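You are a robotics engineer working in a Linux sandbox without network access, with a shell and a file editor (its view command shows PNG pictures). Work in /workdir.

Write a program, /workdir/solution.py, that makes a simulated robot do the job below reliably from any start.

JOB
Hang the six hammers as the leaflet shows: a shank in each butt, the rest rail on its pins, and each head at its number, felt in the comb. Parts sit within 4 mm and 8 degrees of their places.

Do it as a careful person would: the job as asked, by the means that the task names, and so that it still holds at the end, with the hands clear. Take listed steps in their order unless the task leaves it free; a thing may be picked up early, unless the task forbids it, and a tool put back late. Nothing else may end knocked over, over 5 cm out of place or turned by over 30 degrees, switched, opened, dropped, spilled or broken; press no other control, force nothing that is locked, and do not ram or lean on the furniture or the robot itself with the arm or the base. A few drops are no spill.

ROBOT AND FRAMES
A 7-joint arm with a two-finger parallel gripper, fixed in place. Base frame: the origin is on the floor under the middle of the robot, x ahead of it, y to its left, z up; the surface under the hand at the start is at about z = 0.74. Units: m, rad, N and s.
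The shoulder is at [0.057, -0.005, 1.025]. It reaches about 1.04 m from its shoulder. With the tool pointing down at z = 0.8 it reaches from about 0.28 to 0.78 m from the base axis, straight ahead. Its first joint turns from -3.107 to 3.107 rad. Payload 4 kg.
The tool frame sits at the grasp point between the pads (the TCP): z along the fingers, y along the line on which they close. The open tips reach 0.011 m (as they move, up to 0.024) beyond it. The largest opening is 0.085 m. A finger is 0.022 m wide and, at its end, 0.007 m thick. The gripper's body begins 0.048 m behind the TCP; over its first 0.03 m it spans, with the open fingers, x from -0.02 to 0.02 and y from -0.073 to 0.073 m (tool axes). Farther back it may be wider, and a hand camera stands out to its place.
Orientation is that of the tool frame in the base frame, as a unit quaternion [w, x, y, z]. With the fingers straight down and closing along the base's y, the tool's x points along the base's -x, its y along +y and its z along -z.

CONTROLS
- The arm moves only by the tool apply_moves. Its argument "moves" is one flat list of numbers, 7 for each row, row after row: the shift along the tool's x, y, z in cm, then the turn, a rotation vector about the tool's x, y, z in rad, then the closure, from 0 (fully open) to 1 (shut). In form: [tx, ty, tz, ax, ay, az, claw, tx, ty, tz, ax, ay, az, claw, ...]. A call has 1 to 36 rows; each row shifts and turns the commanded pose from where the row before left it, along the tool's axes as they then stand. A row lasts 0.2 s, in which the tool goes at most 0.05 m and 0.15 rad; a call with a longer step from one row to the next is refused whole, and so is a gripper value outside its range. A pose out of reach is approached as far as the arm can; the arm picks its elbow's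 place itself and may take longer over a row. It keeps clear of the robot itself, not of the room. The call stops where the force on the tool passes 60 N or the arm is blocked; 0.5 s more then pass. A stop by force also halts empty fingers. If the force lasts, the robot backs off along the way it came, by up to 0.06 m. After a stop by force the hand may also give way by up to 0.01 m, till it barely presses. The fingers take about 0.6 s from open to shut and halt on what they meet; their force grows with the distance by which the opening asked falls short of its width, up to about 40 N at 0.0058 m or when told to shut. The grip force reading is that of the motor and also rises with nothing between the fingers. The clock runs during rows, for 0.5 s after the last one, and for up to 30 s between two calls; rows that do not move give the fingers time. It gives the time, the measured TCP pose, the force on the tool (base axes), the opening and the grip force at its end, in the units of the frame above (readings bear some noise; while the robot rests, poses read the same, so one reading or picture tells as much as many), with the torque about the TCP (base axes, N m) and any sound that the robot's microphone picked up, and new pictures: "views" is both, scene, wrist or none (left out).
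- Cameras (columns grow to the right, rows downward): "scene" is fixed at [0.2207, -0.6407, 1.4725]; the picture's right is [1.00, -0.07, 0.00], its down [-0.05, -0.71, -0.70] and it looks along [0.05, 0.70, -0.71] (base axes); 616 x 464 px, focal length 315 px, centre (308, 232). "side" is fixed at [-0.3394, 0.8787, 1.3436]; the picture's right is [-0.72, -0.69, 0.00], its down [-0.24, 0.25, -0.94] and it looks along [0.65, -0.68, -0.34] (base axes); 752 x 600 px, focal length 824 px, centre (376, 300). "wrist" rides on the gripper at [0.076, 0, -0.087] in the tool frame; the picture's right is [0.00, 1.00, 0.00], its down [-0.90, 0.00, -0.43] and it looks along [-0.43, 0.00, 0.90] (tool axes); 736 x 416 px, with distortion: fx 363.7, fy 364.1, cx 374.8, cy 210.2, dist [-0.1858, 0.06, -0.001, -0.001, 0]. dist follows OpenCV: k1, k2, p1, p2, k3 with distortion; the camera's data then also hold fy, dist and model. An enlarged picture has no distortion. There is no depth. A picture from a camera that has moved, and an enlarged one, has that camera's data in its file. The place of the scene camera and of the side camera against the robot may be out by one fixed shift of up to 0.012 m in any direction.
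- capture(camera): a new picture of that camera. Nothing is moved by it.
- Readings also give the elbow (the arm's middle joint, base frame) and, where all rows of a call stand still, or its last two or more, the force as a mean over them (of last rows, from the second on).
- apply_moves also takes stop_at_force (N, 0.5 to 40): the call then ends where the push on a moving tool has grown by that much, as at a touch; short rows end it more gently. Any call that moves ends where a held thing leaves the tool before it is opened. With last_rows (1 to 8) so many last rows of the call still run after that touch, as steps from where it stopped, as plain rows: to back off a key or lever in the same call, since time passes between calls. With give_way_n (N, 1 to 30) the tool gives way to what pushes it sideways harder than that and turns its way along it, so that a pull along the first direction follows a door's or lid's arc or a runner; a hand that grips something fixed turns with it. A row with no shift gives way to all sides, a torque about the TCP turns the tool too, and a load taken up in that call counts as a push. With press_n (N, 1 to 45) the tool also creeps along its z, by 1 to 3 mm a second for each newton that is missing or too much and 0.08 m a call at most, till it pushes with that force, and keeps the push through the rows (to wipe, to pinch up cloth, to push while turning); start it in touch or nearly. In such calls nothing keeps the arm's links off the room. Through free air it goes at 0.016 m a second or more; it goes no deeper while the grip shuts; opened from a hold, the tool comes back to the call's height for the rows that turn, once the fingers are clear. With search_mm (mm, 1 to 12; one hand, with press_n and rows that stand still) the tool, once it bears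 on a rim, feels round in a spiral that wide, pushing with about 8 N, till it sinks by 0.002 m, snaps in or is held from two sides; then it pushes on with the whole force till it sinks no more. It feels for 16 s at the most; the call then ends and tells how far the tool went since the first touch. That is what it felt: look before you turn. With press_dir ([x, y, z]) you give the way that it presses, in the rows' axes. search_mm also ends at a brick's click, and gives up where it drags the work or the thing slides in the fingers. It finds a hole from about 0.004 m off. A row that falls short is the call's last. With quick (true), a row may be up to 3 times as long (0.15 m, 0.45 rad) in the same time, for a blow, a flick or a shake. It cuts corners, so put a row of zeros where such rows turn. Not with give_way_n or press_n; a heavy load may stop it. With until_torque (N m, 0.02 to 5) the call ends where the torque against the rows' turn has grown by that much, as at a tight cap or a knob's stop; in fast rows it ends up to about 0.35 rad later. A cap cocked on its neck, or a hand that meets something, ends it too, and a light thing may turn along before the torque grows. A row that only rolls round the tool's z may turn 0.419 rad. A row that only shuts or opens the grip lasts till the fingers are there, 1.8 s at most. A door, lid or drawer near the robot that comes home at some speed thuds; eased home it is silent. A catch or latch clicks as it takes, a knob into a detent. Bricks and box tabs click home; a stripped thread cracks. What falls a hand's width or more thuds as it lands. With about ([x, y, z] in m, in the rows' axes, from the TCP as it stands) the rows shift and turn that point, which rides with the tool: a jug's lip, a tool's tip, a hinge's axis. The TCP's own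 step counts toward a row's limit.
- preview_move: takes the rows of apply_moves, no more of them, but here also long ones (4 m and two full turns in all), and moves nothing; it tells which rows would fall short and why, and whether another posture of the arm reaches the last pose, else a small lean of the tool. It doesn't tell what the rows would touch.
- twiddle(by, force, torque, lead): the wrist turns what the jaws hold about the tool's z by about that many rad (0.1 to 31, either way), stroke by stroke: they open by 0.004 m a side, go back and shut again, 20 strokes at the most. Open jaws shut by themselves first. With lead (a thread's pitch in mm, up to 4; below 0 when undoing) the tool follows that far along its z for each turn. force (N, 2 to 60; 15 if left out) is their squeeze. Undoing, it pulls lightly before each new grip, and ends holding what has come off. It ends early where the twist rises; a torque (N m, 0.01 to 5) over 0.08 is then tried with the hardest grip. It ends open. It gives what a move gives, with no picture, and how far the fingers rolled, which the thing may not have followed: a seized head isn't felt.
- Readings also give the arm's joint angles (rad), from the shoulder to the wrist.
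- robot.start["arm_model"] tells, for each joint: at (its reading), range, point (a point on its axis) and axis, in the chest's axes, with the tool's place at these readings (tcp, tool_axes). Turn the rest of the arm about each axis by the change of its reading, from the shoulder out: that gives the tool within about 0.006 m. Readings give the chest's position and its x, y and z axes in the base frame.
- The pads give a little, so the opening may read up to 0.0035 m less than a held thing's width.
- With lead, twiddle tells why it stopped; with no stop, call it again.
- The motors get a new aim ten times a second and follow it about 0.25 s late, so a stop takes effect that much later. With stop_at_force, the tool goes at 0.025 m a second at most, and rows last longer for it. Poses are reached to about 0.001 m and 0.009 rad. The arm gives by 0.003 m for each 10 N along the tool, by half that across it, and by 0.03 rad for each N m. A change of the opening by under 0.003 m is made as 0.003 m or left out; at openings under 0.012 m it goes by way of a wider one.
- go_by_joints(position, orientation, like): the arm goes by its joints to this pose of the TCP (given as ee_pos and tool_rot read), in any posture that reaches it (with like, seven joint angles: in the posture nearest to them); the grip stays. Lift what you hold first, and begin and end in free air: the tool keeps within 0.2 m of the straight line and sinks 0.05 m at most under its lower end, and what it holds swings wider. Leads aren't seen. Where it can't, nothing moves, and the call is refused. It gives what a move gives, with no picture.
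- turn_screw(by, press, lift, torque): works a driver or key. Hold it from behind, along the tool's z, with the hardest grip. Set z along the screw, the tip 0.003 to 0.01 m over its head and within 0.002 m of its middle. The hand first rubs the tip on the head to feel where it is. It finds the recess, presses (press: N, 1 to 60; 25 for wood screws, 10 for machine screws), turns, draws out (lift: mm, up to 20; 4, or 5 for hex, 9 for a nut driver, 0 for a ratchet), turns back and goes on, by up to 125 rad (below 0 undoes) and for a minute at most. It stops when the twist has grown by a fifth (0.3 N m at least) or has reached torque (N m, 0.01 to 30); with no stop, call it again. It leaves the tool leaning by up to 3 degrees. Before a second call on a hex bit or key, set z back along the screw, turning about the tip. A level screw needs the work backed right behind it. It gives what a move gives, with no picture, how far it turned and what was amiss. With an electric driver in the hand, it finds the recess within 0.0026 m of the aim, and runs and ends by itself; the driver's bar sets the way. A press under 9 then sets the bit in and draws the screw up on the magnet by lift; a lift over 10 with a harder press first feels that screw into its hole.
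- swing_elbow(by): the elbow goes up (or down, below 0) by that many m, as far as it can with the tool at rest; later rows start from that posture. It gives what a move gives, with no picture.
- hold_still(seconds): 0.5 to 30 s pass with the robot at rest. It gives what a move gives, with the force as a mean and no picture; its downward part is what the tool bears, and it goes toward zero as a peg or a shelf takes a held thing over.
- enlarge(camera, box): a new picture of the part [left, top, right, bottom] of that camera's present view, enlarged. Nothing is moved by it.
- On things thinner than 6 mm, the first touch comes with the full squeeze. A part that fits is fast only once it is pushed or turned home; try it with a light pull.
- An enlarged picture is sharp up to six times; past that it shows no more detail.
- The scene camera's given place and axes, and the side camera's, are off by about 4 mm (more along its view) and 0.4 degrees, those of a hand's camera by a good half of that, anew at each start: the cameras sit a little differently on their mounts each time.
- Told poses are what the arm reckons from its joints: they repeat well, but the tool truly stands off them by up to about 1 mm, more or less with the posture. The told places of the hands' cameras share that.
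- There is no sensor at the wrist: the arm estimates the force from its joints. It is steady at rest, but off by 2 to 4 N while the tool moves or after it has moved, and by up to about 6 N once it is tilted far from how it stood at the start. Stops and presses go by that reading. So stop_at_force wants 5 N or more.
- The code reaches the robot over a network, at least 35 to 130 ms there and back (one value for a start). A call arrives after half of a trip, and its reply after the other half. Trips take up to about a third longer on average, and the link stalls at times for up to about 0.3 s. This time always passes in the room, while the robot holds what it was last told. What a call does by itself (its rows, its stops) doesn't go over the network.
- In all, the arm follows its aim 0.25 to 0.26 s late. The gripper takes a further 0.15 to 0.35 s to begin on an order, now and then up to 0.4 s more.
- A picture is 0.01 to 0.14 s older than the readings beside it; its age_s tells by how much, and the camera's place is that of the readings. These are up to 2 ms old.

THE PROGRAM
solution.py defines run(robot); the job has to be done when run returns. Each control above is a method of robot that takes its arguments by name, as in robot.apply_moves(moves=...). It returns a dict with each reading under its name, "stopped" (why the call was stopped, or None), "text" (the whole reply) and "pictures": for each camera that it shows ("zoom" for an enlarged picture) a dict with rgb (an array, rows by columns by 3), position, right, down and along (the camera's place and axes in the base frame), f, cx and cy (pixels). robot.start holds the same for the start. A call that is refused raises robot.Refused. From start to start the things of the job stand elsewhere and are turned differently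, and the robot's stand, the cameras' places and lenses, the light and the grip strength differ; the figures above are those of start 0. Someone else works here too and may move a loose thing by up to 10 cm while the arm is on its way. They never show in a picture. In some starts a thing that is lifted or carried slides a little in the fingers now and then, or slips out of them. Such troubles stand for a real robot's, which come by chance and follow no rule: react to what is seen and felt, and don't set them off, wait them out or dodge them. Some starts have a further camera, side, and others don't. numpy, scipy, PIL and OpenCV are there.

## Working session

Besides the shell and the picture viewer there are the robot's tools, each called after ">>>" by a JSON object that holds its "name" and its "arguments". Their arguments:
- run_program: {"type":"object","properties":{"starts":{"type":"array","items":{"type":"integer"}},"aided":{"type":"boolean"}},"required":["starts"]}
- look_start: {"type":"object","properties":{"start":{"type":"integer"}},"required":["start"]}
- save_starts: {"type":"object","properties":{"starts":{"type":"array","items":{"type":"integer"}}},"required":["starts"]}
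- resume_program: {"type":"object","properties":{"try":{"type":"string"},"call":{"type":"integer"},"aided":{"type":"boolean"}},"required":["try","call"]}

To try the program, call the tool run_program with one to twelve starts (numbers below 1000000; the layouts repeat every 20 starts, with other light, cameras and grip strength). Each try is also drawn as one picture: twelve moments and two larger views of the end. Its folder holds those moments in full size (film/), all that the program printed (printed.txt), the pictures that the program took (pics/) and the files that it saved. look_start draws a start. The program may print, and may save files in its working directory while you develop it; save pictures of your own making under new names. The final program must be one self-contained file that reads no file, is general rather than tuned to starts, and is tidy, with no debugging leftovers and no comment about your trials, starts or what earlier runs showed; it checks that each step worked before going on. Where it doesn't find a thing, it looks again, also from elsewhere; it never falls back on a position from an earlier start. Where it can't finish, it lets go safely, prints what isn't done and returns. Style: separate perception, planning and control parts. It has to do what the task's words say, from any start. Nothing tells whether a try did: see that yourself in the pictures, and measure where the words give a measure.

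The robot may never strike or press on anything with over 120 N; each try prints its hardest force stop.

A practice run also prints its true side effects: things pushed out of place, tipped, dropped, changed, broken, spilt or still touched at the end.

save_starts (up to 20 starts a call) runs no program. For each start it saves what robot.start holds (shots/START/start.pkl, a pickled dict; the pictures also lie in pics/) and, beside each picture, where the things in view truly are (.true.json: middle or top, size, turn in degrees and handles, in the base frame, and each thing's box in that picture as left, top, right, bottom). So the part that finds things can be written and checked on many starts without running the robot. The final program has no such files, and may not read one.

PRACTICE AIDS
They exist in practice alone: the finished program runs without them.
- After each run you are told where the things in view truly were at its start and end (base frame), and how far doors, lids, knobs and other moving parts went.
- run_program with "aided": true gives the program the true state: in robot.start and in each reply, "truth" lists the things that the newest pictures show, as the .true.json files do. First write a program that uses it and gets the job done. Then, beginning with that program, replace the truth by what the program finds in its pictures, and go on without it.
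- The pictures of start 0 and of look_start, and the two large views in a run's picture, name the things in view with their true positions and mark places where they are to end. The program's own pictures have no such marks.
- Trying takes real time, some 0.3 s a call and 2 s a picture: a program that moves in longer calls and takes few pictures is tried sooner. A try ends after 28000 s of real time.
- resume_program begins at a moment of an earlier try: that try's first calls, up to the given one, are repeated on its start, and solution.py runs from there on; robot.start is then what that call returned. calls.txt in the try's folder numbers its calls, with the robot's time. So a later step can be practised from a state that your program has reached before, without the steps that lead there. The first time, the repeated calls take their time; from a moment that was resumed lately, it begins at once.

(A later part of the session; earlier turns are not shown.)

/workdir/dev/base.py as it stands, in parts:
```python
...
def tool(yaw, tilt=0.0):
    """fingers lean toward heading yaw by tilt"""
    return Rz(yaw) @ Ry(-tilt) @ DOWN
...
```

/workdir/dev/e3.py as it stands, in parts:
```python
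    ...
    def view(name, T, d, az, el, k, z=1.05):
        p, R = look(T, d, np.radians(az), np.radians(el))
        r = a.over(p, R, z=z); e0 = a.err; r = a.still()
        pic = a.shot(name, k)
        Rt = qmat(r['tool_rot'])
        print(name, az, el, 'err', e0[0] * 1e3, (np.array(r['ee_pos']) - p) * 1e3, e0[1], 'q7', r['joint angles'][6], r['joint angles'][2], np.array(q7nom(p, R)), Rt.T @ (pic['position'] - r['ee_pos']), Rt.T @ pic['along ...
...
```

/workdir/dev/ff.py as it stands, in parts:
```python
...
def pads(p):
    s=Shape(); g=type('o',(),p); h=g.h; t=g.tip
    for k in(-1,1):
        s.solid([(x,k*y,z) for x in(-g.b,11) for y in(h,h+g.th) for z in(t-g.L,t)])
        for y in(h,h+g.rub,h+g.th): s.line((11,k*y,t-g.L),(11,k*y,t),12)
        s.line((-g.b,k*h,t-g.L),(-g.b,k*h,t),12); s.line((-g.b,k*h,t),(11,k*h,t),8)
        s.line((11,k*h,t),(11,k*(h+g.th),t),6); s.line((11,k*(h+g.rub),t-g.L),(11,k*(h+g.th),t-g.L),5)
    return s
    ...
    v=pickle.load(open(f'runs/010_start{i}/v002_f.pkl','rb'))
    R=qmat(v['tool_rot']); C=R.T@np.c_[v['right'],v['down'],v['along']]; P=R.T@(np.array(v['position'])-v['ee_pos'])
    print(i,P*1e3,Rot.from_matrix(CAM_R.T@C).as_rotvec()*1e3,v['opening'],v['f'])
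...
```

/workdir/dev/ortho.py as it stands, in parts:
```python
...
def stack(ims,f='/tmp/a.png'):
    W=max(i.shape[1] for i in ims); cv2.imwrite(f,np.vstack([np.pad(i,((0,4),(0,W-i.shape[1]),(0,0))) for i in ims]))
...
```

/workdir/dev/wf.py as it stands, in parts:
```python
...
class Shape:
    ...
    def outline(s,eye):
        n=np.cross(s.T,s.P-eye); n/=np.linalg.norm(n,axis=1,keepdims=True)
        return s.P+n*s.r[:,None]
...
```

```bash
cd /workdir; cat > src/a_model.py <<'E'
"""Hang six piano hammers on their jig: the shanks, the rest rail, then the heads by number.

The parts of the program, in order: geometry, models of the things, perception (the models'
edges are fitted to wrist pictures), planning (grips and waypoints), control, and the job.
Lengths are in mm and angles in rad; a pose is a 4 x 4 matrix.
"""
import functools
import itertools

import cv2
import numpy as np
from scipy.ndimage import gaussian_filter1d
from scipy.optimize import linear_sum_assignment
from scipy.spatial import ConvexHull
from scipy.spatial.transform import Rotation

# ======================================================================================
# Geometry
# ======================================================================================

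X, Y, Z = np.eye(3)
ORIGIN = np.zeros(3)
DEGREE = np.pi / 180


def pose(offset=ORIGIN, rotvec=ORIGIN):
    matrix = np.eye(4)
    matrix[:3, :3] = Rotation.from_rotvec(rotvec).as_matrix()
    matrix[:3, 3] = offset
    return matrix


def shift(x=0.0, y=0.0, z=0.0):
    matrix = np.eye(4)
    matrix[:3, 3] = x, y, z
    return matrix


def turn(axis, angle, about=ORIGIN):
    return pose(about, np.multiply(axis, angle)) @ shift(*np.negative(about))


def inverse(matrix):
    return np.linalg.inv(matrix)


def mapped(matrix, points):
    return np.asarray(points, float) @ matrix[:3, :3].T + matrix[:3, 3]


def rotvec_of(matrix):
    return Rotation.from_matrix(matrix[:3, :3]).as_rotvec()


def length(vector):
    return np.linalg.norm(vector, axis=-1)


def unit(vector):
    return vector / np.maximum(length(vector), 1e-9)[..., None]


def wrapped(angle):
    return (angle + np.pi) % (2 * np.pi) - np.pi


def heading_of(vector):
    return np.arctan2(vector[1], vector[0])


def angle_between(a, b):
    return np.arccos(np.clip(unit(a) @ unit(b), -1, 1))


def ramp(value, low, high):
    return np.clip((value - low) / (high - low), 0, 1)


# ======================================================================================
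# Models. The x axis of jig, rack, heads and rail runs along the row from hammer 1 to 6;
# y points to the felt side. Jig, rack and stand have their origins on the table.
# ======================================================================================

TABLE_Z = 740.0
SLOT_X = 32.0 * (np.arange(6) - 2.5)
BORE_Y, BORE_MOUTH_Z, BORE_FLOOR_Z = -5.0, 90.0, 73.5
PIN_X, PIN_Y, PIN_TOP_Z, CHEEK_TOP_Z = 115.0, -20.75, 138.0, 118.0
SHANK_LENGTH, SHANK_RADIUS = 105.0, 2.75
STAND_HOLES = [(x, y) for y in (-24.0, 24.0) for x in (-40.0, 0.0, 40.0)]
STAND_TOP_Z, STAND_FLOOR_Z = 30.6, 10.0
RACK_PEG_Y, RACK_HEAD_Z = -22.5, 40.2
TAIL_HALF, HUNG_HEAD_Z = 5.2, 177.0
RAIL_HALF_LENGTH, RAIL_HALF = 127.9, 8.0
PAD_LENGTH, PAD_HALF_WIDTH, PAD_THICKNESS, FULL_OPENING = 37.5, 11.0, 7.5, 85.2


class Shape:
    """A rigid model: points on its edges, the convex solids that fill it, coloured spots."""

    def __init__(self, spacing):
        self.spacing = spacing
        self.edges = np.zeros((0, 8))  # point, tangent, radius (of a rod's outline), weight
        self.solids = np.zeros((0, 14, 4))  # bounding planes, normals outward
        self.spots = []  # (colour, height, points in plan)

    def _add(self, points, tangents, radius):
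        weight = min(1.0, np.sqrt(4 / len(points)))
        rest = np.tile([radius, weight], (len(points), 1))
        rows = np.hstack([points, np.broadcast_to(tangents, points.shape), rest])
        self.edges = np.vstack([self.edges, rows])

    def line(self, start, end, radius=0.0):
        along = np.subtract(end, start, dtype=float)
        count = max(2, int(length(along) / self.spacing))
        parts = np.arange(1, count + 1) / (count + 1)
        self._add(start + np.outer(parts, along), unit(along), radius)

    def loop(self, corners):
        for start, end in zip(corners, corners[1:] + corners[:1]):
            self.line(start, end)

    def ring(self, centre, radius):
        angles = np.arange(12) * np.pi / 6
        outward = np.column_stack([np.cos(angles), np.sin(angles), 0 * angles])
        self._add(centre + radius * outward, np.cross(Z, outward), 0.0)

    def solid(self, corners):
        planes = np.unique(ConvexHull(np.array(corners, float)).equations.round(5), axis=0)
        padded = np.resize(planes, self.solids.shape[1:])
        self.solids = np.concatenate([self.solids, padded[None]])

    def prism(self, x_range, profile, ridges=True):
        """A convex profile in (y, z), drawn out along x."""
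        near, far = ([(x, y, z) for y, z in profile] for x in x_range)
        self.solid(near + far)
        self.loop(near)
        self.loop(far)
        if ridges:
            for start, end in zip(near, far):
                self.line(start, end)

    def box(self, x_range, y_range, z_range):
        (y0, y1), (z0, z1) = y_range, z_range
        self.prism(x_range, [(y0, z0), (y1, z0), (y1, z1), (y0, z1)])

    def rod(self, x, y, z_range, radius):
        for side in (-radius, radius):
            self.line((x, y, z_range[0]), (x, y, z_range[1]), side)
        angles = np.arange(8) * np.pi / 4
        self.solid([(x + radius * np.cos(a), y + radius * np.sin(a), z)
                    for a in angles for z in z_range])

    def comb(self, half_length, y_range, z_range, floors):
        """A bar with a notch for each head."""
        (y0, y1), (z0, z1) = y_range, z_range
        ends = np.r_[-half_length, np.add.outer(SLOT_X, [-7.15, 7.15]).ravel(), half_length]
        for left, right in ends.reshape(-1, 2):
            self.solid(list(itertools.product((left, right), y_range, z_range)))
            self.loop([(left, y0, z1), (right, y0, z1), (right, y1, z1), (left, y1, z1)])
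        for x, floor in zip(SLOT_X, floors):
            self.solid(list(itertools.product((x - 8, x + 8), y_range, (z0, floor))))
        for y in y_range:
            self.line((-half_length, y, z0), (half_length, y, z0))

    def paint(self, colour, z, xs, ys):
        self.spots.append((colour, z, np.array(list(itertools.product(xs, ys)), float)))

    def surround(self, half_x, half_y):
        """The table that shows all round a thing that stands by itself."""
        self.paint("table", 0, np.linspace(-half_x, half_x, 9), (-half_y, half_y))
        self.paint("table", 0, (-half_x, half_x), np.linspace(-half_y, half_y, 7)[1:-1])


def both(half, centre=0.0):
    return centre - half, centre + half


def jig_shape():
    shape = Shape(5.0)
    shape.box(both(139.7), both(74.7), (0, 23.2))
    for side in (-1, 1):
        cheek = both(4.5, side * PIN_X)
        shape.prism(cheek, [(-54.7, 23.2), (64.3, 23.2), (46.7, 117.9), (-31.9, 117.9)])
        shape.prism(cheek, [(18.1, 117.9), (46.7, 117.9), (46.7, 174.9), (28.8, 174.9)])
        shape.rod(side * PIN_X, PIN_Y, (CHEEK_TOP_Z, PIN_TOP_Z - 3), 2.0)
    shape.box(both(110.5), (11.2, 32.9), (60, 81.9))
    shape.comb(110.5, (30.15, 45.25), (147.7, 175.9), 160.9 + 1.58 * np.arange(6))
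    for x in SLOT_X:
        shape.box(both(6.0, x), (-11.9, 2.1), (75.3, 90.2))
        shape.ring((x, BORE_Y, 90.1), 4.0)
        shape.box(both(4.8, x), (-44.5, -36.1), (55, 76.0))
    shape.paint("pale", 23, np.linspace(-130, 130, 9), np.linspace(-66, 66, 5))
    shape.paint("pale", 82, np.linspace(-100, 100, 7), (22,))
    shape.paint("pale", 165, np.linspace(-104, 104, 14), (38,))
    shape.surround(155, 90)
    return shape


def stand_shape():
    shape = Shape(4.0)
    shape.box(both(59.8), both(44.8), (0, STAND_TOP_Z))
    shape.paint("dark", STAND_TOP_Z, np.linspace(-53, 53, 6), np.linspace(-38, 38, 5))
    shape.surround(78, 63)
    return shape


def rack_shape():
    shape = Shape(4.0)
    shape.box(both(104.4), both(46.85), (0, 19.0))
    shape.comb(98.8, (12.3, 27.4), (19.0, 39.3), [24.0] * 6)
    between = np.linspace(-96, 96, 7)
    shape.paint("dark", 19, np.linspace(-96, 96, 13), (-41, -28, -15))
    shape.paint("pale", 39, between, (16, 23))
    shape.surround(120, 62)
    return shape


def shank_shape():
    """The origin is at the middle of the lower end; z runs along the shank."""
    shape = Shape(3.0)
    shape.rod(0, 0, (0.8, SHANK_LENGTH - 0.8), SHANK_RADIUS)
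    shape.ring((0, 0, 0.8), SHANK_RADIUS)
    shape.ring((0, 0, SHANK_LENGTH - 0.8), SHANK_RADIUS)
    return shape


def head_shape(number):
    """The origin is on the bore's axis, half way through the tail. Head 1 is the thickest."""
    shape = Shape(2.0)
    shape.box(both(TAIL_HALF), (-12, 20), both(TAIL_HALF))
    half = 16 - 1.6 * (number - 1)
    upper = [(20, 5.4), (30.6, 1.45 + 0.73 * half), (41.8, half), (50.6, 0.89 * half),
             (58.6, 0.6 * half)]
    lower = [(y, -z) for y, z in reversed(upper)]
    shape.prism(both(5.25), upper + [(66, 0)] + lower, ridges=False)
    return shape


def rail_shape():
    """The origin is at the middle of the wood; the holes run along z."""
    shape = Shape(4.0)
    shape.box(both(RAIL_HALF_LENGTH), both(7.9), both(RAIL_HALF))
    shape.box(both(103.3), (7.9, 11.75), both(6.8))
    for x, z in itertools.product(both(PIN_X), both(RAIL_HALF)):
        shape.ring((x, 0, z), 2.25)
    shape.paint("pale", 12, np.linspace(-120, 120, 25), (0,))
    shape.surround(145, 28)
    return shape


def fingertip_depth(opening):
    """How far the fingertips reach beyond the tool's origin."""
    return np.sqrt(57.15 ** 2 - (opening / 2 - 5.2) ** 2) - 33


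def pads_shape(opening):
    """The edges of the finger pads that the wrist camera sees, in the tool frame."""
    shape = Shape(2.0)
    tip, x = fingertip_depth(opening), PAD_HALF_WIDTH
    for side in (-1, 1):
        inner, seam, outer = side * (opening / 2 + np.array([0, 1.65, PAD_THICKNESS]))
        for edge_x, y in ((-x, inner), (x, inner), (x, seam), (x, outer)):
            shape.line((edge_x, y, tip - PAD_LENGTH), (edge_x, y, tip))
        shape.line((-x, inner, tip), (x, inner, tip))
        shape.line((x, inner, tip), (x, outer, tip))
        shape.line((x, seam, tip - PAD_LENGTH), (x, outer, tip - PAD_LENGTH))
    return shape


@functools.lru_cache(maxsize=None)
def gripper_shape(opening):
    """Fingers, linkage and palm in the tool frame."""
    shape = Shape(4.0)
    tip, inner = fingertip_depth(opening), opening / 2
    for side in (-1, 1):
        finger = [(inner, tip), (inner + 9, tip), (inner + 14, tip - 5), (inner + 14, tip - 42),
                  (inner, tip - 42)]
        link = [(inner + 2, tip - 42), (inner + 19, tip - 40), (inner + 29, tip - 48),
                (max(68, inner + 31), -68), (60, -90), (min(inner + 2, 12), -70)]
        shape.prism(both(PAD_HALF_WIDTH), [(side * y, z) for y, z in finger])
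        shape.prism(both(20), [(side * y, z) for y, z in link])
    shape.box(both(20), both(38), (-78, -48))
    return shape


def wrist_shape():
    """What stands behind the palm, the camera included, in the tool frame."""
    shape = Shape(10.0)
    shape.box(both(40), both(40), (-150, -72))
    shape.box((-62, -40), both(22), (-125, -80))
    shape.box((58, 98), both(18), (-120, -76))
    shape.box(both(50), both(50), (-350, -150))
    return shape


class Thing:
    """A shape at a pose, which is kept relative to whatever carries the thing."""

    def __init__(self, name, shape, local=None, carrier=None):
        self.name, self.shape, self.carrier = name, shape, carrier
        self.local = np.eye(4) if local is None else local

    @property
    def pose(self):
        return self.local if self.carrier is None else self.carrier.pose @ self.local

    @pose.setter
    def pose(self, value):
        self.local = value if self.carrier is None else inverse(self.carrier.pose) @ value

    def hand_to(self, carrier):
        current = self.pose
        self.carrier = carrier
        self.pose = current

    def at(self, where):
        return Thing(self.name, self.shape, where)

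    def points(self):
        return mapped(self.pose, self.shape.edges[:, :3])

    def distance_to(self, points):
        """A lower bound of each point's distance from the thing; negative inside."""
        planes = self.shape.solids
        local = mapped(inverse(self.pose), points)
        heights = np.tensordot(local, planes[..., :3], (1, 2)) + planes[..., 3]
        return heights.max(2).min(1)

    def hides(self, points, eye):
        """Which of the points cannot be seen from the eye for this thing."""
        planes, to_local = self.shape.solids, inverse(self.pose)
        local = mapped(to_local, points)
        height = np.tensordot(local, planes[..., :3], (1, 2)) + planes[..., 3] + 0.25
        rise = np.tensordot(mapped(to_local, eye) - local, planes[..., :3], (1, 2))
        crossing = -height / np.where(np.abs(rise) < 1e-9, 1e-9, rise)
        enter = np.where(rise <= -1e-9, crossing, 0).max(2, initial=0)
        leave = np.where(rise > -1e-9, crossing, 1).min(2, initial=1)
        return (enter < leave).any(1)

E
cat > src/b_vision.py <<'E'

# ======================================================================================
# Perception
# ======================================================================================

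class View:
    """A picture with its camera's pose and lens, and the things that may block the sight."""

    def __init__(self, picture, camera, blockers=()):
        self.image = cv2.GaussianBlur(picture["rgb"].astype(np.float32), (0, 0), 0.8)
        self.size = np.array(self.image.shape[1::-1])
        self.camera, self.eye = camera, camera[:3, 3]
        self.focal = np.array([picture["f"], picture.get("fy", picture["f"])])
        self.centre = np.array([picture["cx"], picture["cy"]]) - 0.5
        self.blockers = list(blockers)

    def project(self, points):
        local = mapped(inverse(self.camera), points)
        return local[..., :2] / np.maximum(local[..., 2:], 1e-3) * self.focal + self.centre

    def shows(self, points, scenery=()):
        pixels = self.project(points)
        shown = ((pixels > 5) & (pixels < self.size - 6)).all(1)
        for thing in [*self.blockers, *scenery]:
            if shown.any() and len(thing.shape.solids):
                shown[shown] = ~thing.hides(points[shown], self.eye)
        return shown

    def sample(self, pixels, image=None):
        """The picture at a two-dimensional array of pixel positions."""
        pixels = pixels.astype(np.float32)
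        source = self.image if image is None else image
        return cv2.remap(source, pixels[..., 0], pixels[..., 1], cv2.INTER_CUBIC,
                         borderMode=cv2.BORDER_REPLICATE)


def told_camera(picture):
    axes = np.column_stack([picture["right"], picture["down"], picture["along"]])
    return pose(1000 * np.array(picture["position"]), Rotation.from_matrix(axes).as_rotvec())


# ---- Fitting a model's edges to pictures ---------------------------------------------

class Outline:
    """The visible edge points of some things in one view."""

    def __init__(self, things, view, scenery):
        edges = np.vstack([thing.shape.edges for thing in things])
        points = np.vstack([thing.points() for thing in things])
        tangents = np.vstack([thing.shape.edges[:, 3:6] @ thing.pose[:3, :3].T
                              for thing in things])
        normals = np.cross(tangents, unit(points - view.eye))
        points = points + unit(normals) * edges[:, 6:7]
        shown = length(normals) > 0.25
        shown[shown] = view.shows(points[shown], [*things, *scenery])
        self.view, self.points, self.weights = view, points[shown], edges[shown, 7]
        self.normals = unit(normals[shown])
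        self.pixels = view.project(self.points)
        self.across = view.project(self.points + self.normals) - self.pixels
        self.along = unit(view.project(self.points + tangents[shown]) - self.pixels)
        self.scale = length(self.across)

    def contrast(self, offsets):
        """The relative change of colour per pixel, at these offsets across each edge."""
        track = self.pixels[:, None] + self.across[:, None] * offsets[:, None]
        colour = sum(self.view.sample(track + k * self.along[:, None]) for k in (-2, 0, 2)) / 3
        change = length(np.gradient(colour, offsets, axis=1)) / self.scale[:, None]
        return change / (length(colour) + 50)


class EdgeEvidence:
    """Where the pictures show edges near the model's, and how a small motion shifts those."""

    def __init__(self, outlines, frame, leeway):
        points = mapped(inverse(frame), np.vstack([o.points for o in outlines]))
        normals = np.vstack([o.normals for o in outlines]) @ frame[:3, :3]
        self.weights = np.concatenate([o.weights for o in outlines])
        self.pixel = 1 / np.concatenate([o.scale for o in outlines])
        self.jacobian = np.hstack([normals, np.cross(points, normals)])
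        self.travel = np.percentile(length(self.jacobian * leeway), 90)
        pixel = np.median(self.pixel)
        span = 1.2 * self.travel + max(1.5, 4 * pixel)
        self.offsets = np.linspace(-span, span, int(min(4 * span / pixel, 300)))
        self.step = self.offsets[1] - self.offsets[0]
        contrast = np.vstack([o.contrast(self.offsets) for o in outlines if len(o.points)])
        before, after = np.roll(contrast, 1, 1), np.roll(contrast, -1, 1)
        is_peak = (contrast > before) & (contrast >= after)
        is_peak[:, [0, -1]] = False
        self.peaks = contrast * is_peak
        self.strength = self.peaks ** 2 / (self.peaks ** 2 + 0.03 ** 2)
        curve = np.minimum(before - 2 * contrast + after, -1e-9)
        self.places = self.offsets + is_peak * self.step * (before - after) / (2 * curve)

    def best_of(self, motions):
        """The index of the motion that lays the model on the most edges."""
        blur = max(self.travel / 10, np.median(self.pixel)) / self.step
        presence = np.minimum(2.5 * blur * gaussian_filter1d(self.strength, blur), 1)
        index = np.rint((motions @ self.jacobian.T - self.offsets[0]) / self.step).astype(int)
        rows = np.arange(len(presence))
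        return presence[rows, index.clip(0, len(self.offsets) - 1)] @ self.weights

    def nearest(self, motion, band):
        """For each point the offset of its edge from the moved model, and its strength."""
        miss = self.places - (self.jacobian @ motion)[:, None]
        choice = (np.sqrt(self.peaks) * np.exp(-0.5 * (miss / band[:, None]) ** 2)).argmax(1)
        rows = np.arange(len(miss))
        return miss[rows, choice], self.strength[rows, choice]


def fit(things, views, scenery, doubt, about=ORIGIN):
    """Fit things that move as one to the views.

    doubt holds the standard deviations of the first thing's pose: three shifts and three turns
    along its own axes, about its point `about`. Returns its fitted pose and the share of the
    visible model edges that the pictures bear out.
    """
    doubt, start = np.asarray(doubt, float), things[0].pose @ shift(*about)
    others = [thing for thing in scenery if thing not in things]
    trials = np.random.default_rng(0).uniform(-1, 1, (3000, 6))
    total, frame, share = np.zeros(6), start, 0.0
    for spread in (2.0, 0.7, 0.0, 0.0):
        placed = [thing.at(frame @ inverse(start) @ thing.pose) for thing in things]
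        outlines = [Outline(placed, view, others) for view in views]
        if sum(len(outline.points) for outline in outlines) < 12:
            return things[0].pose, 0.0
        evidence = EdgeEvidence(outlines, frame, spread * doubt)
        if spread:
            motions = trials * spread * doubt
            strain = (((total + motions) / doubt) ** 2).sum(1)
            motion = motions[np.argmax(evidence.best_of(motions) - 0.5 * strain)]
        else:
            motion, share = refined_motion(evidence, total, doubt)
        total = total + motion
        frame = start @ pose(total[:3], total[3:])
    return frame @ shift(*np.negative(about)), share


def refined_motion(evidence, total, doubt):
    """Robust least squares on the nearest edges, held back by the doubt."""
    jacobian, motion = evidence.jacobian, np.zeros(6)
    noise = np.hypot(0.25, 0.5 * evidence.pixel)
    for band in (3.0, 2.0, 1.5, 1.5):
        miss, strength = evidence.nearest(motion, band * noise)
        weights = evidence.weights * strength / (1 + (miss / (band * noise)) ** 2) ** 2 / noise ** 2
        normal = jacobian.T @ (jacobian * weights[:, None]) + np.diag(doubt ** -2.0)
        pull = jacobian.T @ (weights * miss) - (total + motion) / doubt ** 2
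        motion = motion + np.linalg.solve(normal, pull)
    borne_out = strength * (np.abs(miss) < 1.5 * noise)
    return motion, float(np.average(borne_out, weights=evidence.weights))


# ---- Finding things by colour --------------------------------------------------------

def tones(image):
    """Warmth, greenness and lightness, on a logarithmic scale."""
    red, green, blue = np.moveaxis(np.log(np.maximum(image, 0) + 6), -1, 0)
    return np.stack([red - blue, green - (red + blue) / 2, (red + green + blue) / 3], -1)


def table_tone(view):
    """The table is the coolest large surface in a wide view."""
    values = tones(view.image).reshape(-1, 3)
    values = values[values[:, 2] > np.percentile(values[:, 2], 30)]
    return np.median(values[values[:, 0] < np.percentile(values[:, 0], 20)], axis=0)


def colour_maps(view, table):
    """For each colour of the models, how well each pixel matches it, from 0 to 1."""
    warmth, green, light = np.moveaxis(tones(view.image) - table, -1, 0)
    cool = ramp(np.abs(warmth), 0.2, 0.08)
    if (cool > 0.9).mean() > 0.05:
        light = light - np.median(light[cool > 0.9])
    warm = ramp(warmth, 0.15, 0.28)
    maps = {
        "table": cool * ramp(light, 0.45, 0.3),
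        "pale": warm * ramp(green, 0.01, 0.035) * ramp(light, -0.9, -0.4),
        "dark": warm * ramp(green, 0.0, -0.025),
        "white": ramp(warmth, 0.35, 0.25) * ramp(light, 0.2, 0.4),
        "green": ramp(green - 0.3 * warmth, 0.08, 0.2),
    }
    return {name: values.astype(np.float32) for name, values in maps.items()}


def likely_places(shape, view, table, count, cell=5.0):
    """Poses on the table at which the shape's coloured spots match the view, the best first."""
    xs, ys = np.arange(-100, 1150, cell), np.arange(-850, 850, cell)
    plan = np.stack(np.meshgrid(xs, ys, indexing="ij"), -1)
    maps, margin, layers = colour_maps(view, table), 40, []
    for colour, z, spots in shape.spots:
        points = np.dstack([plan, np.full(plan.shape[:2], TABLE_Z + z)])
        shown = view.shows(points.reshape(-1, 3)).reshape(plan.shape[:2])
        match = (2 * view.sample(view.project(points), maps[colour]).clip(0, 1) - 1) * shown
        layers.append(((0.6 if colour == "table" else 1.0) * match, spots))
    rows, columns = len(xs) - 2 * margin, len(ys) - 2 * margin
    yaws = np.arange(0, 360, 4) * DEGREE
    scores = np.zeros((len(yaws), rows, columns), np.float32)
    for score, yaw in zip(scores, yaws):
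        for match, spots in layers:
            for i, j in np.rint(spots @ turn(Z, yaw)[:2, :2].T / cell).astype(int) + margin:
                score += match[i:i + rows, j:j + columns]
    best, best_yaw, places = scores.max(0), scores.argmax(0), []
    for _ in range(count):
        i, j = np.unravel_index(best.argmax(), best.shape)
        places.append(pose((xs[i + margin], ys[j + margin], TABLE_Z), Z * yaws[best_yaw[i, j]]))
        best[max(i - 6, 0):i + 7, max(j - 6, 0):j + 7] = -np.inf
    return places


# ---- Reading the heads' numbers ------------------------------------------------------

def glyph(ink):
    """The ink of one digit, cropped, brought to a common size and to unit contrast."""
    ys, xs = np.nonzero(ink > (ink.max() + np.median(ink)) / 2)
    if len(ys) == 0:
        return np.zeros(16 * 24)
    crop = ink[ys.min():ys.max() + 1, xs.min():xs.max() + 1].astype(np.float32)
    small = cv2.GaussianBlur(cv2.resize(crop, (16, 24), interpolation=cv2.INTER_AREA), (0, 0), 1)
    return unit((small - small.mean()).ravel())


def drawn_digit(number):
    sheet = np.zeros((120, 100), np.uint8)
    cv2.putText(sheet, str(number), (15, 95), cv2.FONT_HERSHEY_SIMPLEX, 3, 255, 13)
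    if number == 1:
        cv2.line(sheet, (30, 95), (66, 95), 255, 11)
    return glyph(sheet)


def read_numbers(view, head_poses):
    """The number on each head's tail, and the likeness of the least clear one to its digit."""
    xs, ys = np.meshgrid(np.linspace(-4.4, 4.4, 36), np.linspace(15, -4, 76))
    patch = np.dstack([xs, ys, np.full(xs.shape, TAIL_HALF)])
    seen = [glyph(view.sample(view.project(mapped(where, patch)))[..., 2]) for where in head_poses]
    likeness = np.array(seen) @ np.array([drawn_digit(number) for number in range(1, 7)]).T
    rows, columns = linear_sum_assignment(-likeness)
    return [int(column) + 1 for column in columns], likeness[rows, columns].min()

E
cat > dev/lib.py <<'E'
import pickle, json, glob, time, sys
for _f in sorted(glob.glob('/workdir/src/[a-y]_*.py')): exec(compile(open(_f).read(), _f, 'exec'))
np.set_printoptions(precision=2, suppress=True, linewidth=170)
def tool_of(v):
    q=v['tool_rot']; return pose(1000*np.array(v['ee_pos']), Rotation.from_quat([*q[1:],q[0]]).as_rotvec())
def load(f, corr=np.eye(4)):
    v=pickle.load(open(f,'rb')); t=tool_of(v)
    w=View(v, told_camera(v)@corr, [Thing('hand',gripper_shape(round(v['opening']*1000)),t)]); w.tool=t; w.rgb=v['rgb']; w.opening=v['opening']*1000
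    return w
def truth(i):
    T={}
    for c in ('scene','wrist','side'):
        for t in json.load(open(f'/workdir/shots/{i}/pics/000_{c}.true.json'))['things']: T[t['name']]=t
    return T
def brief(p): return '(%.1f %.1f %.1f yaw %.1f tilt %.1f)'%(*p[:3,3],np.degrees(heading_of(p[:3,0])),np.degrees(angle_between(p[:3,2],Z)))
def overlay(view, things, scenery=(), k=1):
    im=np.ascontiguousarray(view.image.clip(0,255).astype(np.uint8)[...,::-1]); im=cv2.resize(im,None,fx=k,fy=k)
    o=Outline(things,view,[s for s in scenery if s not in things])
    for u in o.pixels: cv2.circle(im,tuple(int(round((c+.5)*k*16-8)) for c in u),16,(255,0,255),-1,cv2.LINE_AA,4)
    return im[::-1,::-1]
def grid(ims,cols,out='/tmp/a.png'):
    ims=list(ims)
    while len(ims)%cols: ims.append(ims[0]*0)
    cv2.imwrite(out,np.vstack([np.hstack(ims[i:i+cols]) for i in range(0,len(ims),cols)]))
E
cat > dev/t1.py <<'E'
exec(open('dev/lib.py').read())
jig=Thing('hammer jig',jig_shape()); stand=Thing('shank stand',stand_shape()); rack=Thing('head rack',rack_shape()); rail=Thing('hammer rest rail',rail_shape())
ss=shank_shape(); shanks=[Thing('s',ss,shift(x,y,10),stand) for x,y in STAND_HOLES]
heads=[Thing('h',head_shape(3),shift(x,RACK_PEG_Y,RACK_HEAD_Z),rack) for x in SLOT_X]
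ims=[]
for i in range(1,11):
    f=load(f'runs/010_start{i}/v002_f.pkl'); pads=Thing('p',pads_shape(f.opening),f.tool); f.blockers=[]
    p,q=fit([pads],[f],[],[2,2,2,.003,.003,.003]); d=inverse(f.tool)@p
    corr=inverse(f.camera)@f.tool@inverse(p)@f.camera
    print(i,'pads',d[:3,3],rotvec_of(d)*1e3,round(q,2))
    v=load(f'runs/010_start{i}/v001_ov.pkl',corr); tone=table_tone(v); T=truth(i); allt=[]
    for grp in ([jig],[stand]+shanks,[rack]+heads,[rail]):
        t0=time.time(); th=grp[0]; res=[]
        for pl in likely_places(th.shape,v,tone,3):
            for fl in (0,np.pi):
                th.pose=pl@turn(Z,fl)@shift(z=8*(th is rail)); res.append(fit(grp,[v],[],[7,7,1,.004,.004,.05]))
        b=max(res,key=lambda r:r[1]); th.pose=b[0]; allt+=grp; t=T.get(th.name)
        print('  ',th.name[-5:],np.array([r[1] for r in res]),'err' if t else '', (th.pose[:2,3]-1000*np.array(t['centre'][:2]), round(np.degrees(wrapped(heading_of(th.pose[:3,0])-t['yaw']*DEGREE)).item(),1)) if t else '', '%.1fs'%(time.time()-t0))
    print('  ',read_numbers(v,[h.pose for h in heads]))
    ims.append(overlay(v,allt))
grid(ims[:6],2)
E
python dev/t1.py
```

```text
1 pads [ 0.29 -1.1   0.39] [-1.33  0.29 -1.35] 0.76
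   r jig [0.59 0.36 0.45 0.27 0.42 0.24] err (array([1.43, 0.84]), 0.0) 1.0s
   stand [0.37 0.29 0.26 0.26 0.43 0.42] err (array([  -8.78, -212.1 ]), 160.6) 0.5s
    rack [0.74 0.48 0.6  0.45 0.64 0.46]   1.0s
    rail [0.53 0.5  0.35 0.4  0.34 0.34] err (array([5.94, 5.34]), 179.2) 0.4s
   ([4, 1, 6, 3, 5, 2], np.float32(0.60638183))
2 pads [-0.74 -1.83  0.47] [ 1.47 -0.43  0.24] 0.76
   r jig [0.66 0.35 0.45 0.25 0.45 0.24] err (array([ 1.37, -0.81]), -0.4) 1.0s
   stand [0.49 0.46 0.22 0.25 0.06 0.08]   0.5s
    rack [0.7  0.45 0.55 0.38 0.04 0.03]   0.9s
    rail [0.43 0.53 0.36 0.32 0.34 0.34] err (array([13.37, 28.08]), -2.8) 0.4s
   ([4, 1, 6, 3, 5, 2], np.float32(0.6151022))
3 pads [-0.35  0.38  1.33] [1.23 0.02 1.16] 0.74
   r jig [0.28 0.27 0.29 0.3  0.29 0.31] err (array([93.41, -5.23]), 95.0) 1.0s
   stand [0.24 0.26 0.21 0.21 0.24 0.24] err (array([ 576.53, -369.78]), -90.6) 0.5s
    rack [0.22 0.2  0.21 0.22 0.43 0.31] err (array([ 8.3 , -3.91]), -1.1) 0.9s
    rail [0.64 0.48 0.37 0.38 0.37 0.27] err (array([ 0.82, -1.67]), -0.3) 0.4s
   ([5, 6, 4, 3, 1, 2], np.float32(0.1413302))
4 pads [-1.64 -1.87  2.49] [ 0.97 -0.58  0.9 ] 0.8
   r jig [0.67 0.28 0.41 0.22 0.4  0.24] err (array([ 1.04, -0.13]), -0.1) 1.1s
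   stand [0.25 0.23 0.39 0.38 0.08 0.07] err (array([11.59, -4.09]), -173.8) 0.5s
    rack [0.53 0.4  0.25 0.25 0.05 0.04] err (array([ 2.72, -0.45]), 0.6) 0.9s
    rail [0.53 0.52 0.35 0.39 0.41 0.48] err (array([ 7.44, 17.66]), 179.8) 0.4s
   ([4, 1, 6, 3, 2, 5], np.float32(-0.031154104))
5 pads [ 1.22 -1.14  1.35] [0.11 0.02 0.48] 0.73
   r jig [0.46 0.33 0.31 0.28 0.34 0.3 ] err (array([ 2.4 , -0.54]), -0.4) 1.0s
   stand [0.45 0.46 0.05 0.04 0.07 0.07] err (array([ 3.31, -4.51]), -1.6) 0.5s
    rack [0.79 0.55 0.68 0.44 0.68 0.45] err (array([ 3.32, -0.52]), -0.6) 1.2s
    rail [0.51 0.62 0.39 0.38 0.41 0.34] err (array([3.68, 7.03]), 178.5) 0.4s
   ([4, 1, 6, 3, 5, 2], np.float32(0.58666563))
6 pads [-0.46 -0.64 -3.71] [-0.71 -1.4   0.03] 0.81
   r jig [0.51 0.28 0.31 0.25 0.36 0.21] err (array([-0.21,  0.94]), 0.5) 1.0s
   stand [0.38 0.35 0.28 0.28 0.29 0.32] err (array([10.24, -8.48]), 172.5) 0.5s
    rack [0.78 0.59 0.69 0.52 0.65 0.52] err (array([3.01, 0.53]), -0.1) 1.2s
    rail [0.53 0.55 0.48 0.43 0.44 0.43] err (array([-0.82, 19.12]), -2.3) 0.4s
   ([4, 1, 6, 3, 5, 2], np.float32(0.46580923))
7 pads [-0.42  0.49  0.06] [-2.4   0.28 -0.52] 0.75
   r jig [0.52 0.35 0.41 0.29 0.36 0.31] err (array([3.6 , 1.64]), -0.1) 1.0s
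   stand [0.43 0.43 0.06 0.06 0.08 0.08]   0.6s
    rack [0.78 0.56 0.67 0.45 0.66 0.5 ]   1.1s
    rail [0.54 0.64 0.5  0.44 0.46 0.36] err (array([ 4.  , 11.18]), -1.2) 0.4s
   ([4, 1, 6, 3, 5, 2], np.float32(0.47709382))
8 pads [ 1.54 -0.26  1.19] [-1.03 -0.19 -0.92] 0.73
   r jig [0.54 0.27 0.4  0.24 0.33 0.22] err (array([0.69, 1.14]), 0.4) 1.0s
   stand [0.38 0.42 0.27 0.25 0.28 0.28] err (array([ 0.23, -4.72]), 175.2) 0.5s
    rack [0.79 0.54 0.69 0.44 0.68 0.49] err (array([2.1 , 1.31]), 0.5) 1.1s
    rail [0.46 0.39 0.51 0.53 0.44 0.32] err (array([1.4 , 3.63]), 1.0) 0.4s
   ([4, 1, 6, 3, 5, 2], np.float32(0.5146659))
9 pads [-0.91 -0.15  3.31] [-1.89 -0.27 -0.87] 0.78
   r jig [0.59 0.26 0.4  0.18 0.38 0.2 ] err (array([0.68, 0.7 ]), 0.2) 1.0s
   stand [0.51 0.53 0.22 0.22 0.38 0.38]   0.5s
    rack [0.62 0.44 0.46 0.33 0.59 0.44] err (array([1.12, 0.41]), -0.0) 1.1s
    rail [0.49 0.53 0.39 0.39 0.35 0.46] err (array([-8.76,  7.36]), 177.5) 0.4s
   ([4, 1, 6, 3, 5, 2], np.float32(0.13255537))
10 pads [-1.3  -1.95 -0.88] [ 0.08 -0.29 -0.18] 0.74
   r jig [0.57 0.3  0.34 0.2  0.25 0.21] err (array([2.14, 0.29]), -0.5) 1.1s
   stand [0.47 0.49 0.23 0.23 0.07 0.07]   0.5s
    rack [0.66 0.4  0.53 0.34 0.59 0.45] err (array([ 4.15, -0.38]), 0.2) 1.1s
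    rail [0.55 0.69 0.36 0.41 0.47 0.4 ] err (array([ 8.48, 18.68]), -2.2) 0.4s
   ([4, 1, 6, 3, 5, 2], np.float32(0.5797881))
```

```bash
cd /workdir; python - <<'E'
import re
p='src/b_vision.py'; s=open(p).read()
s=s.replace('''        colour = sum(self.view.sample(track + k * self.along[:, None]) for k in (-2, 0, 2)) / 3
        change = length(np.gradient(colour, offsets, axis=1)) / self.scale[:, None]
        return change / (length(colour) + 50)
''','''        back, middle, ahead = (self.view.sample(track + k * self.along[:, None])
                               for k in (-2, 0, 2))
        colour = (back + middle + ahead) / 3
        across = length(np.gradient(colour, offsets, axis=1)) / self.scale[:, None]
        lengthwise = length(ahead - back) / 4
        return across / (length(colour) + 50), ramp(lengthwise / (across + 1e-6), 0.6, 0.25)
''').replace('"""The relative change of colour per pixel, at these offsets across each edge."""','"""At these offsets across each edge: the relative change of colour per pixel, and\n        how nearly that change runs straight across."""')
s=s.replace('''        contrast = np.vstack([o.contrast(self.offsets) for o in outlines if len(o.points)])
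''','''        contrast, straight = np.hstack([o.contrast(self.offsets) for o in outlines
                                        if len(o.points)])
''').replace("self.peaks = contrast * is_peak","self.peaks = contrast * is_peak * straight")
a=s.index('    def best_of'); b=s.index('# ---- Finding things by colour')
s=s[:a]+'''    def support(self, motions):
        """For each motion, about how many edge points it lays on edges of the picture."""
        blur = max(self.travel / 12, np.median(self.pixel)) / self.step
        presence = np.minimum(2.5 * blur * gaussian_filter1d(self.strength, blur), 1)
        index = np.rint((motions @ self.jacobian.T - self.offsets[0]) / self.step).astype(int)
        rows = np.arange(len(presence))
        return presence[rows, index.clip(0, len(self.offsets) - 1)] @ self.weights

    def nearest(self, motion, band):
        """For each point the offset of its edge from the moved model, and its strength."""
        rows = np.arange(len(self.peaks))[:, None]
        expected = (self.jacobian @ motion)[:, None]
        half = int(2.5 * np.median(band) / self.step) + 2
        near = np.rint((expected - self.offsets[0]) / self.step).astype(int)
        near = (near + np.arange(-half, half + 1)).clip(0, len(self.offsets) - 1)
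        miss = self.places[rows, near] - expected
        merit = np.sqrt(self.peaks[rows, near]) * np.exp(-0.5 * (miss / band[:, None]) ** 2)
        choice = merit.argmax(1)[:, None]
        return miss[rows, choice][:, 0], self.strength[rows, near[rows, choice]][:, 0]

    def refine(self, motion, so_far, doubt, tolerance):
        """Robust least squares on the nearest edges, held back by the doubt.

        Returns the motion and the weight of the edge points that it fits.
        """
        noise = np.hypot(tolerance, 0.5 * self.pixel)
        for band in (4.0, 3.0, 2.0, 1.5, 1.5):
            miss, strength = self.nearest(motion, band * noise)
            weights = self.weights * strength / ((1 + (miss / (band * noise)) ** 2) * noise) ** 2
            normal = self.jacobian.T @ (self.jacobian * weights[:, None]) + np.diag(doubt ** -2.0)
            pull = self.jacobian.T @ (weights * miss) - (so_far + motion) / doubt ** 2
            motion = motion + np.linalg.solve(normal, pull)
        return motion, self.weights @ (strength * np.exp(-0.25 * (miss / noise) ** 2))


def fit(things, views, scenery, doubt, about=ORIGIN, tolerance=0.25):
    """Fit things that move as one to the views.

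    doubt holds the standard deviations of the first thing's pose: three shifts and three turns
    along its own axes, about its point `about`. Returns its fitted pose and the share of the
    visible model edges that the pictures bear out.
    """
    doubt, start = np.asarray(doubt, float), things[0].pose @ shift(*about)
    others = [thing for thing in scenery if thing not in things]
    scatter = np.random.default_rng(0).uniform(-1, 1, (4000, 6))
    total, frame, share = np.zeros(6), start, 0.0

    def strain(motion):
        return 0.5 * (((total + motion) / doubt) ** 2).sum(-1)

    for spread in (2.0, 0.8, 0.0):
        placed = [thing.at(frame @ inverse(start) @ thing.pose) for thing in things]
        outlines = [Outline(placed, view, others) for view in views]
        if sum(len(outline.points) for outline in outlines) < 12:
            return things[0].pose, 0.0
        evidence = EdgeEvidence(outlines, frame, spread * doubt)
        seeds = [np.zeros(6)]
        if spread:
            motions = scatter * spread * doubt
            seeds += list(motions[np.argsort(strain(motions) - evidence.support(motions))[:8]])
        refined = [evidence.refine(seed, total, doubt, tolerance) for seed in seeds]
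        motion, fitted = max(refined, key=lambda result: result[1] - strain(result[0]))
        total, share = total + motion, fitted / evidence.weights.sum()
        frame = start @ pose(total[:3], total[3:])
    return frame @ shift(*np.negative(about)), float(share)


'''+s[b:]
s=s.replace('''        layers.append(((0.6 if colour == "table" else 1.0) * match, spots))
''','''        layers.append((cv2.GaussianBlur(match, (0, 0), 0.8), spots))
''')
s=s.replace('''    best, best_yaw, places = scores.max(0), scores.argmax(0), []
''','''    best = scores.max(0) / sum(len(spots) for _, spots in layers)
    best_yaw, places = scores.argmax(0), []
''').replace('''        places.append(pose((xs[i + margin], ys[j + margin], TABLE_Z), Z * yaws[best_yaw[i, j]]))
''','''        place = pose((xs[i + margin], ys[j + margin], TABLE_Z), Z * yaws[best_yaw[i, j]])
        places.append((place, float(best[i, j])))
''').replace("best[max(i - 6, 0):i + 7, max(j - 6, 0):j + 7]","best[max(i - 12, 0):i + 13, max(j - 12, 0):j + 13]")
s=s.replace('match the view, the best first."""','match the view, with their\n    scores (1 at the most), the best first."""')
open(p,'w').write(s)
p='src/a_model.py'; s=open(p).read()
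s=s.replace('''    shape.paint("pale", 12, np.linspace(-120, 120, 25), (0,))
    shape.surround(145, 28)
''','''    shape.paint("pale", 12, np.linspace(-122, 122, 25), (-2, 2))
    shape.paint("table", 8, (-150, -144, -138, 138, 144, 150), (-3, 3))
    shape.surround(140, 30)
''')
open(p,'w').write(s)
p='dev/t1.py'; s=open(p).read()
s=s.replace("[2,2,2,.003,.003,.003])","[2,2,2,.003,.003,.003],tolerance=.05)")
s=s.replace("for pl in likely_places(th.shape,v,tone,3):","L=likely_places(th.shape,v,tone,2)\n        for pl,_ in L:")
s=s.replace("b=max(res,","b=max(res[:2],").replace("np.array([r[1] for r in res])","np.array([l[1] for l in L]),np.array([r[1] for r in res])")
s=s.replace("'err' if t else '', (th.pose[:2,3]-1000*np.array(t['centre'][:2]), round(np.degrees(wrapped(heading_of(th.pose[:3,0])-t['yaw']*DEGREE)).item(),1)) if t else '', '%.1fs'%(time.time()-t0)","np.r_[th.pose[:2,3]-1000*np.array(t['centre'][:2]), np.degrees(wrapped(heading_of(th.pose[:3,0])-t['yaw']*DEGREE))].round(0) if t else ''")
s=s.replace("    print('  ',read_numbers(v,[h.pose for h in heads]))\n","")
open(p,'w').write(s)
E
time python dev/t1.py
```

```text
1 pads [ 0.27 -1.1  -0.49] [-2.98  1.41 -2.36] 0.58
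   r jig [0.68 0.44] [0.53 0.29 0.32 0.19] [ 3. -0. -0.]
   stand [0.56 0.44] [0.31 0.3  0.26 0.26] [  5. -10. 175.]
    rack [0.73 0.25] [0.66 0.45 0.15 0.11] 
    rail [0.76 0.63] [0.53 0.44 0.41 0.23] [  6.   5. 179.]
2 pads [-0.46 -1.81  1.25] [ 3.37 -0.46  0.42] 0.64
   r jig [0.73 0.46] [0.59 0.3  0.31 0.17] [ 2.  0. -0.]
   stand [0.79 0.51] [0.42 0.42 0.12 0.13] 
    rack [0.71 0.31] [0.58 0.38 0.03 0.02] 
    rail [0.86 0.63] [0.45 0.39 0.39 0.4 ] [13. 29. -3.]
3 pads [-0.13  0.38  2.01] [ 1.49 -0.56  2.21] 0.6
   r jig [0.47 0.3 ] [0.23 0.24 0.12 0.1 ] [  -5.  -37. -176.]
   stand [0.45 0.33] [0.09 0.09 0.25 0.25] [ 570. -366. -110.]
    rack [0.31 0.3 ] [0.14 0.1  0.36 0.24] [ 489. -309. -172.]
    rail [0.9  0.63] [0.5  0.47 0.36 0.29] [ 1. -2. -0.]
4 pads [-1.48 -1.85  2.35] [ 1.8  -1.32  1.51] 0.6
   r jig [0.73 0.41] [0.56 0.21 0.14 0.27] [ 1.  0. -0.]
   stand [0.53 0.51] [0.37 0.37 0.14 0.14] [ 5. -2. -2.]
    rack [0.62 0.31] [0.51 0.34 0.17 0.14] [ 3. -0.  0.]
    rail [0.81 0.61] [0.47 0.43 0.41 0.39] [  7.  19. 180.]
5 pads [ 1.23 -1.14  0.42] [-0.24 -1.48  2.37] 0.52
   r jig [0.63 0.42] [0.4  0.24 0.24 0.15] [ 3. -1. -0.]
   stand [0.59 0.42] [0.33 0.32 0.24 0.24] [ 13.   4. 178.]
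    rack [0.79 0.33] [0.68 0.48 0.01 0.04] [ 2. -0. -1.]
    rail [0.89 0.59] [0.43 0.56 0.31 0.38] [  3.   8. 179.]
6 pads [ 0.18 -0.65 -1.96] [-2.06  0.19  0.66] 0.55
   r jig [0.67 0.41] [0.49 0.2  0.21 0.15] [3. 0. 1.]
   stand [0.55 0.4 ] [0.27 0.28 0.22 0.22] [ 6. -5.  1.]
    rack [0.85 0.3 ] [0.68 0.53 0.49 0.35] [ 4. -0. -0.]
    rail [0.9  0.62] [0.53 0.45 0.39 0.4 ] [ 2. 17. -2.]
7 pads [-0.33  0.49 -0.17] [-3.81  2.2  -0.97] 0.58
   r jig [0.68 0.39] [0.46 0.29 0.26 0.21] [ 5.  1. -0.]
   stand [0.57 0.43] [0.29 0.3  0.22 0.22] 
    rack [0.86 0.4 ] [0.66 0.52 0.46 0.37] 
    rail [0.94 0.61] [0.45 0.55 0.38 0.37] [ 5. 10. -1.]
8 pads [ 1.73 -0.27  1.01] [-1.57  0.17 -1.9 ] 0.56
   r jig [0.67 0.42] [0.49 0.19 0.24 0.16] [1. 0. 0.]
   stand [0.59 0.41] [0.31 0.31 0.2  0.2 ] [  4.  -1. 175.]
    rack [0.82 0.37] [0.68 0.45 0.48 0.36] [2. 1. 0.]
    rail [0.63 0.63] [0.41 0.4  0.06 0.07] [-54. 348. -42.]
9 pads [-0.85 -0.15  3.32] [-2.78  0.18 -1.18] 0.59
   r jig [0.72 0.4 ] [0.55 0.19 0.28 0.13] [1. 0. 0.]
   stand [0.72 0.42] [0.38 0.38 0.29 0.29] 
    rack [0.75 0.34] [0.58 0.4  0.39 0.28] [ 2.  0. -0.]
    rail [0.79 0.64] [0.42 0.53 0.03 0.04] [  3.  19. 178.]
10 pads [-1.21 -1.94 -0.95] [ 0.42 -1.15 -1.12] 0.55
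   r jig [0.7  0.44] [0.56 0.21 0.23 0.15] [ 3.  1. -1.]
   stand [0.72 0.48] [0.38 0.38 0.1  0.11] 
    rack [0.77 0.33] [0.6  0.36 0.35 0.16] [ 4. -0.  0.]
    rail [0.81 0.63] [0.6  0.44 0.4  0.36] [ 8. 19. -2.]
real	0m30.223s
user	0m55.735s
sys	0m2.675s
```

```bash
cd /workdir; cat > dev/t2.py <<'E'
exec(open('dev/lib.py').read())
ims=[]
for i in (3,6):
    f=load(f'runs/010_start{i}/v002_f.pkl'); pads=Thing('p',pads_shape(f.opening),f.tool); f.blockers=[]
    pads.pose,q=fit([pads],[f],[],[2,2,2,.003,.003,.003],tolerance=.05); ims.append(overlay(f,[pads]))
a=cv2.imread('/tmp/a.png'); grid(ims,2,'/tmp/b.png'); b=cv2.imread('/tmp/b.png'); cv2.imwrite('/tmp/b.png',np.vstack([a[:832],b]))
E
python dev/t2.py
```

```text
(no output)
```

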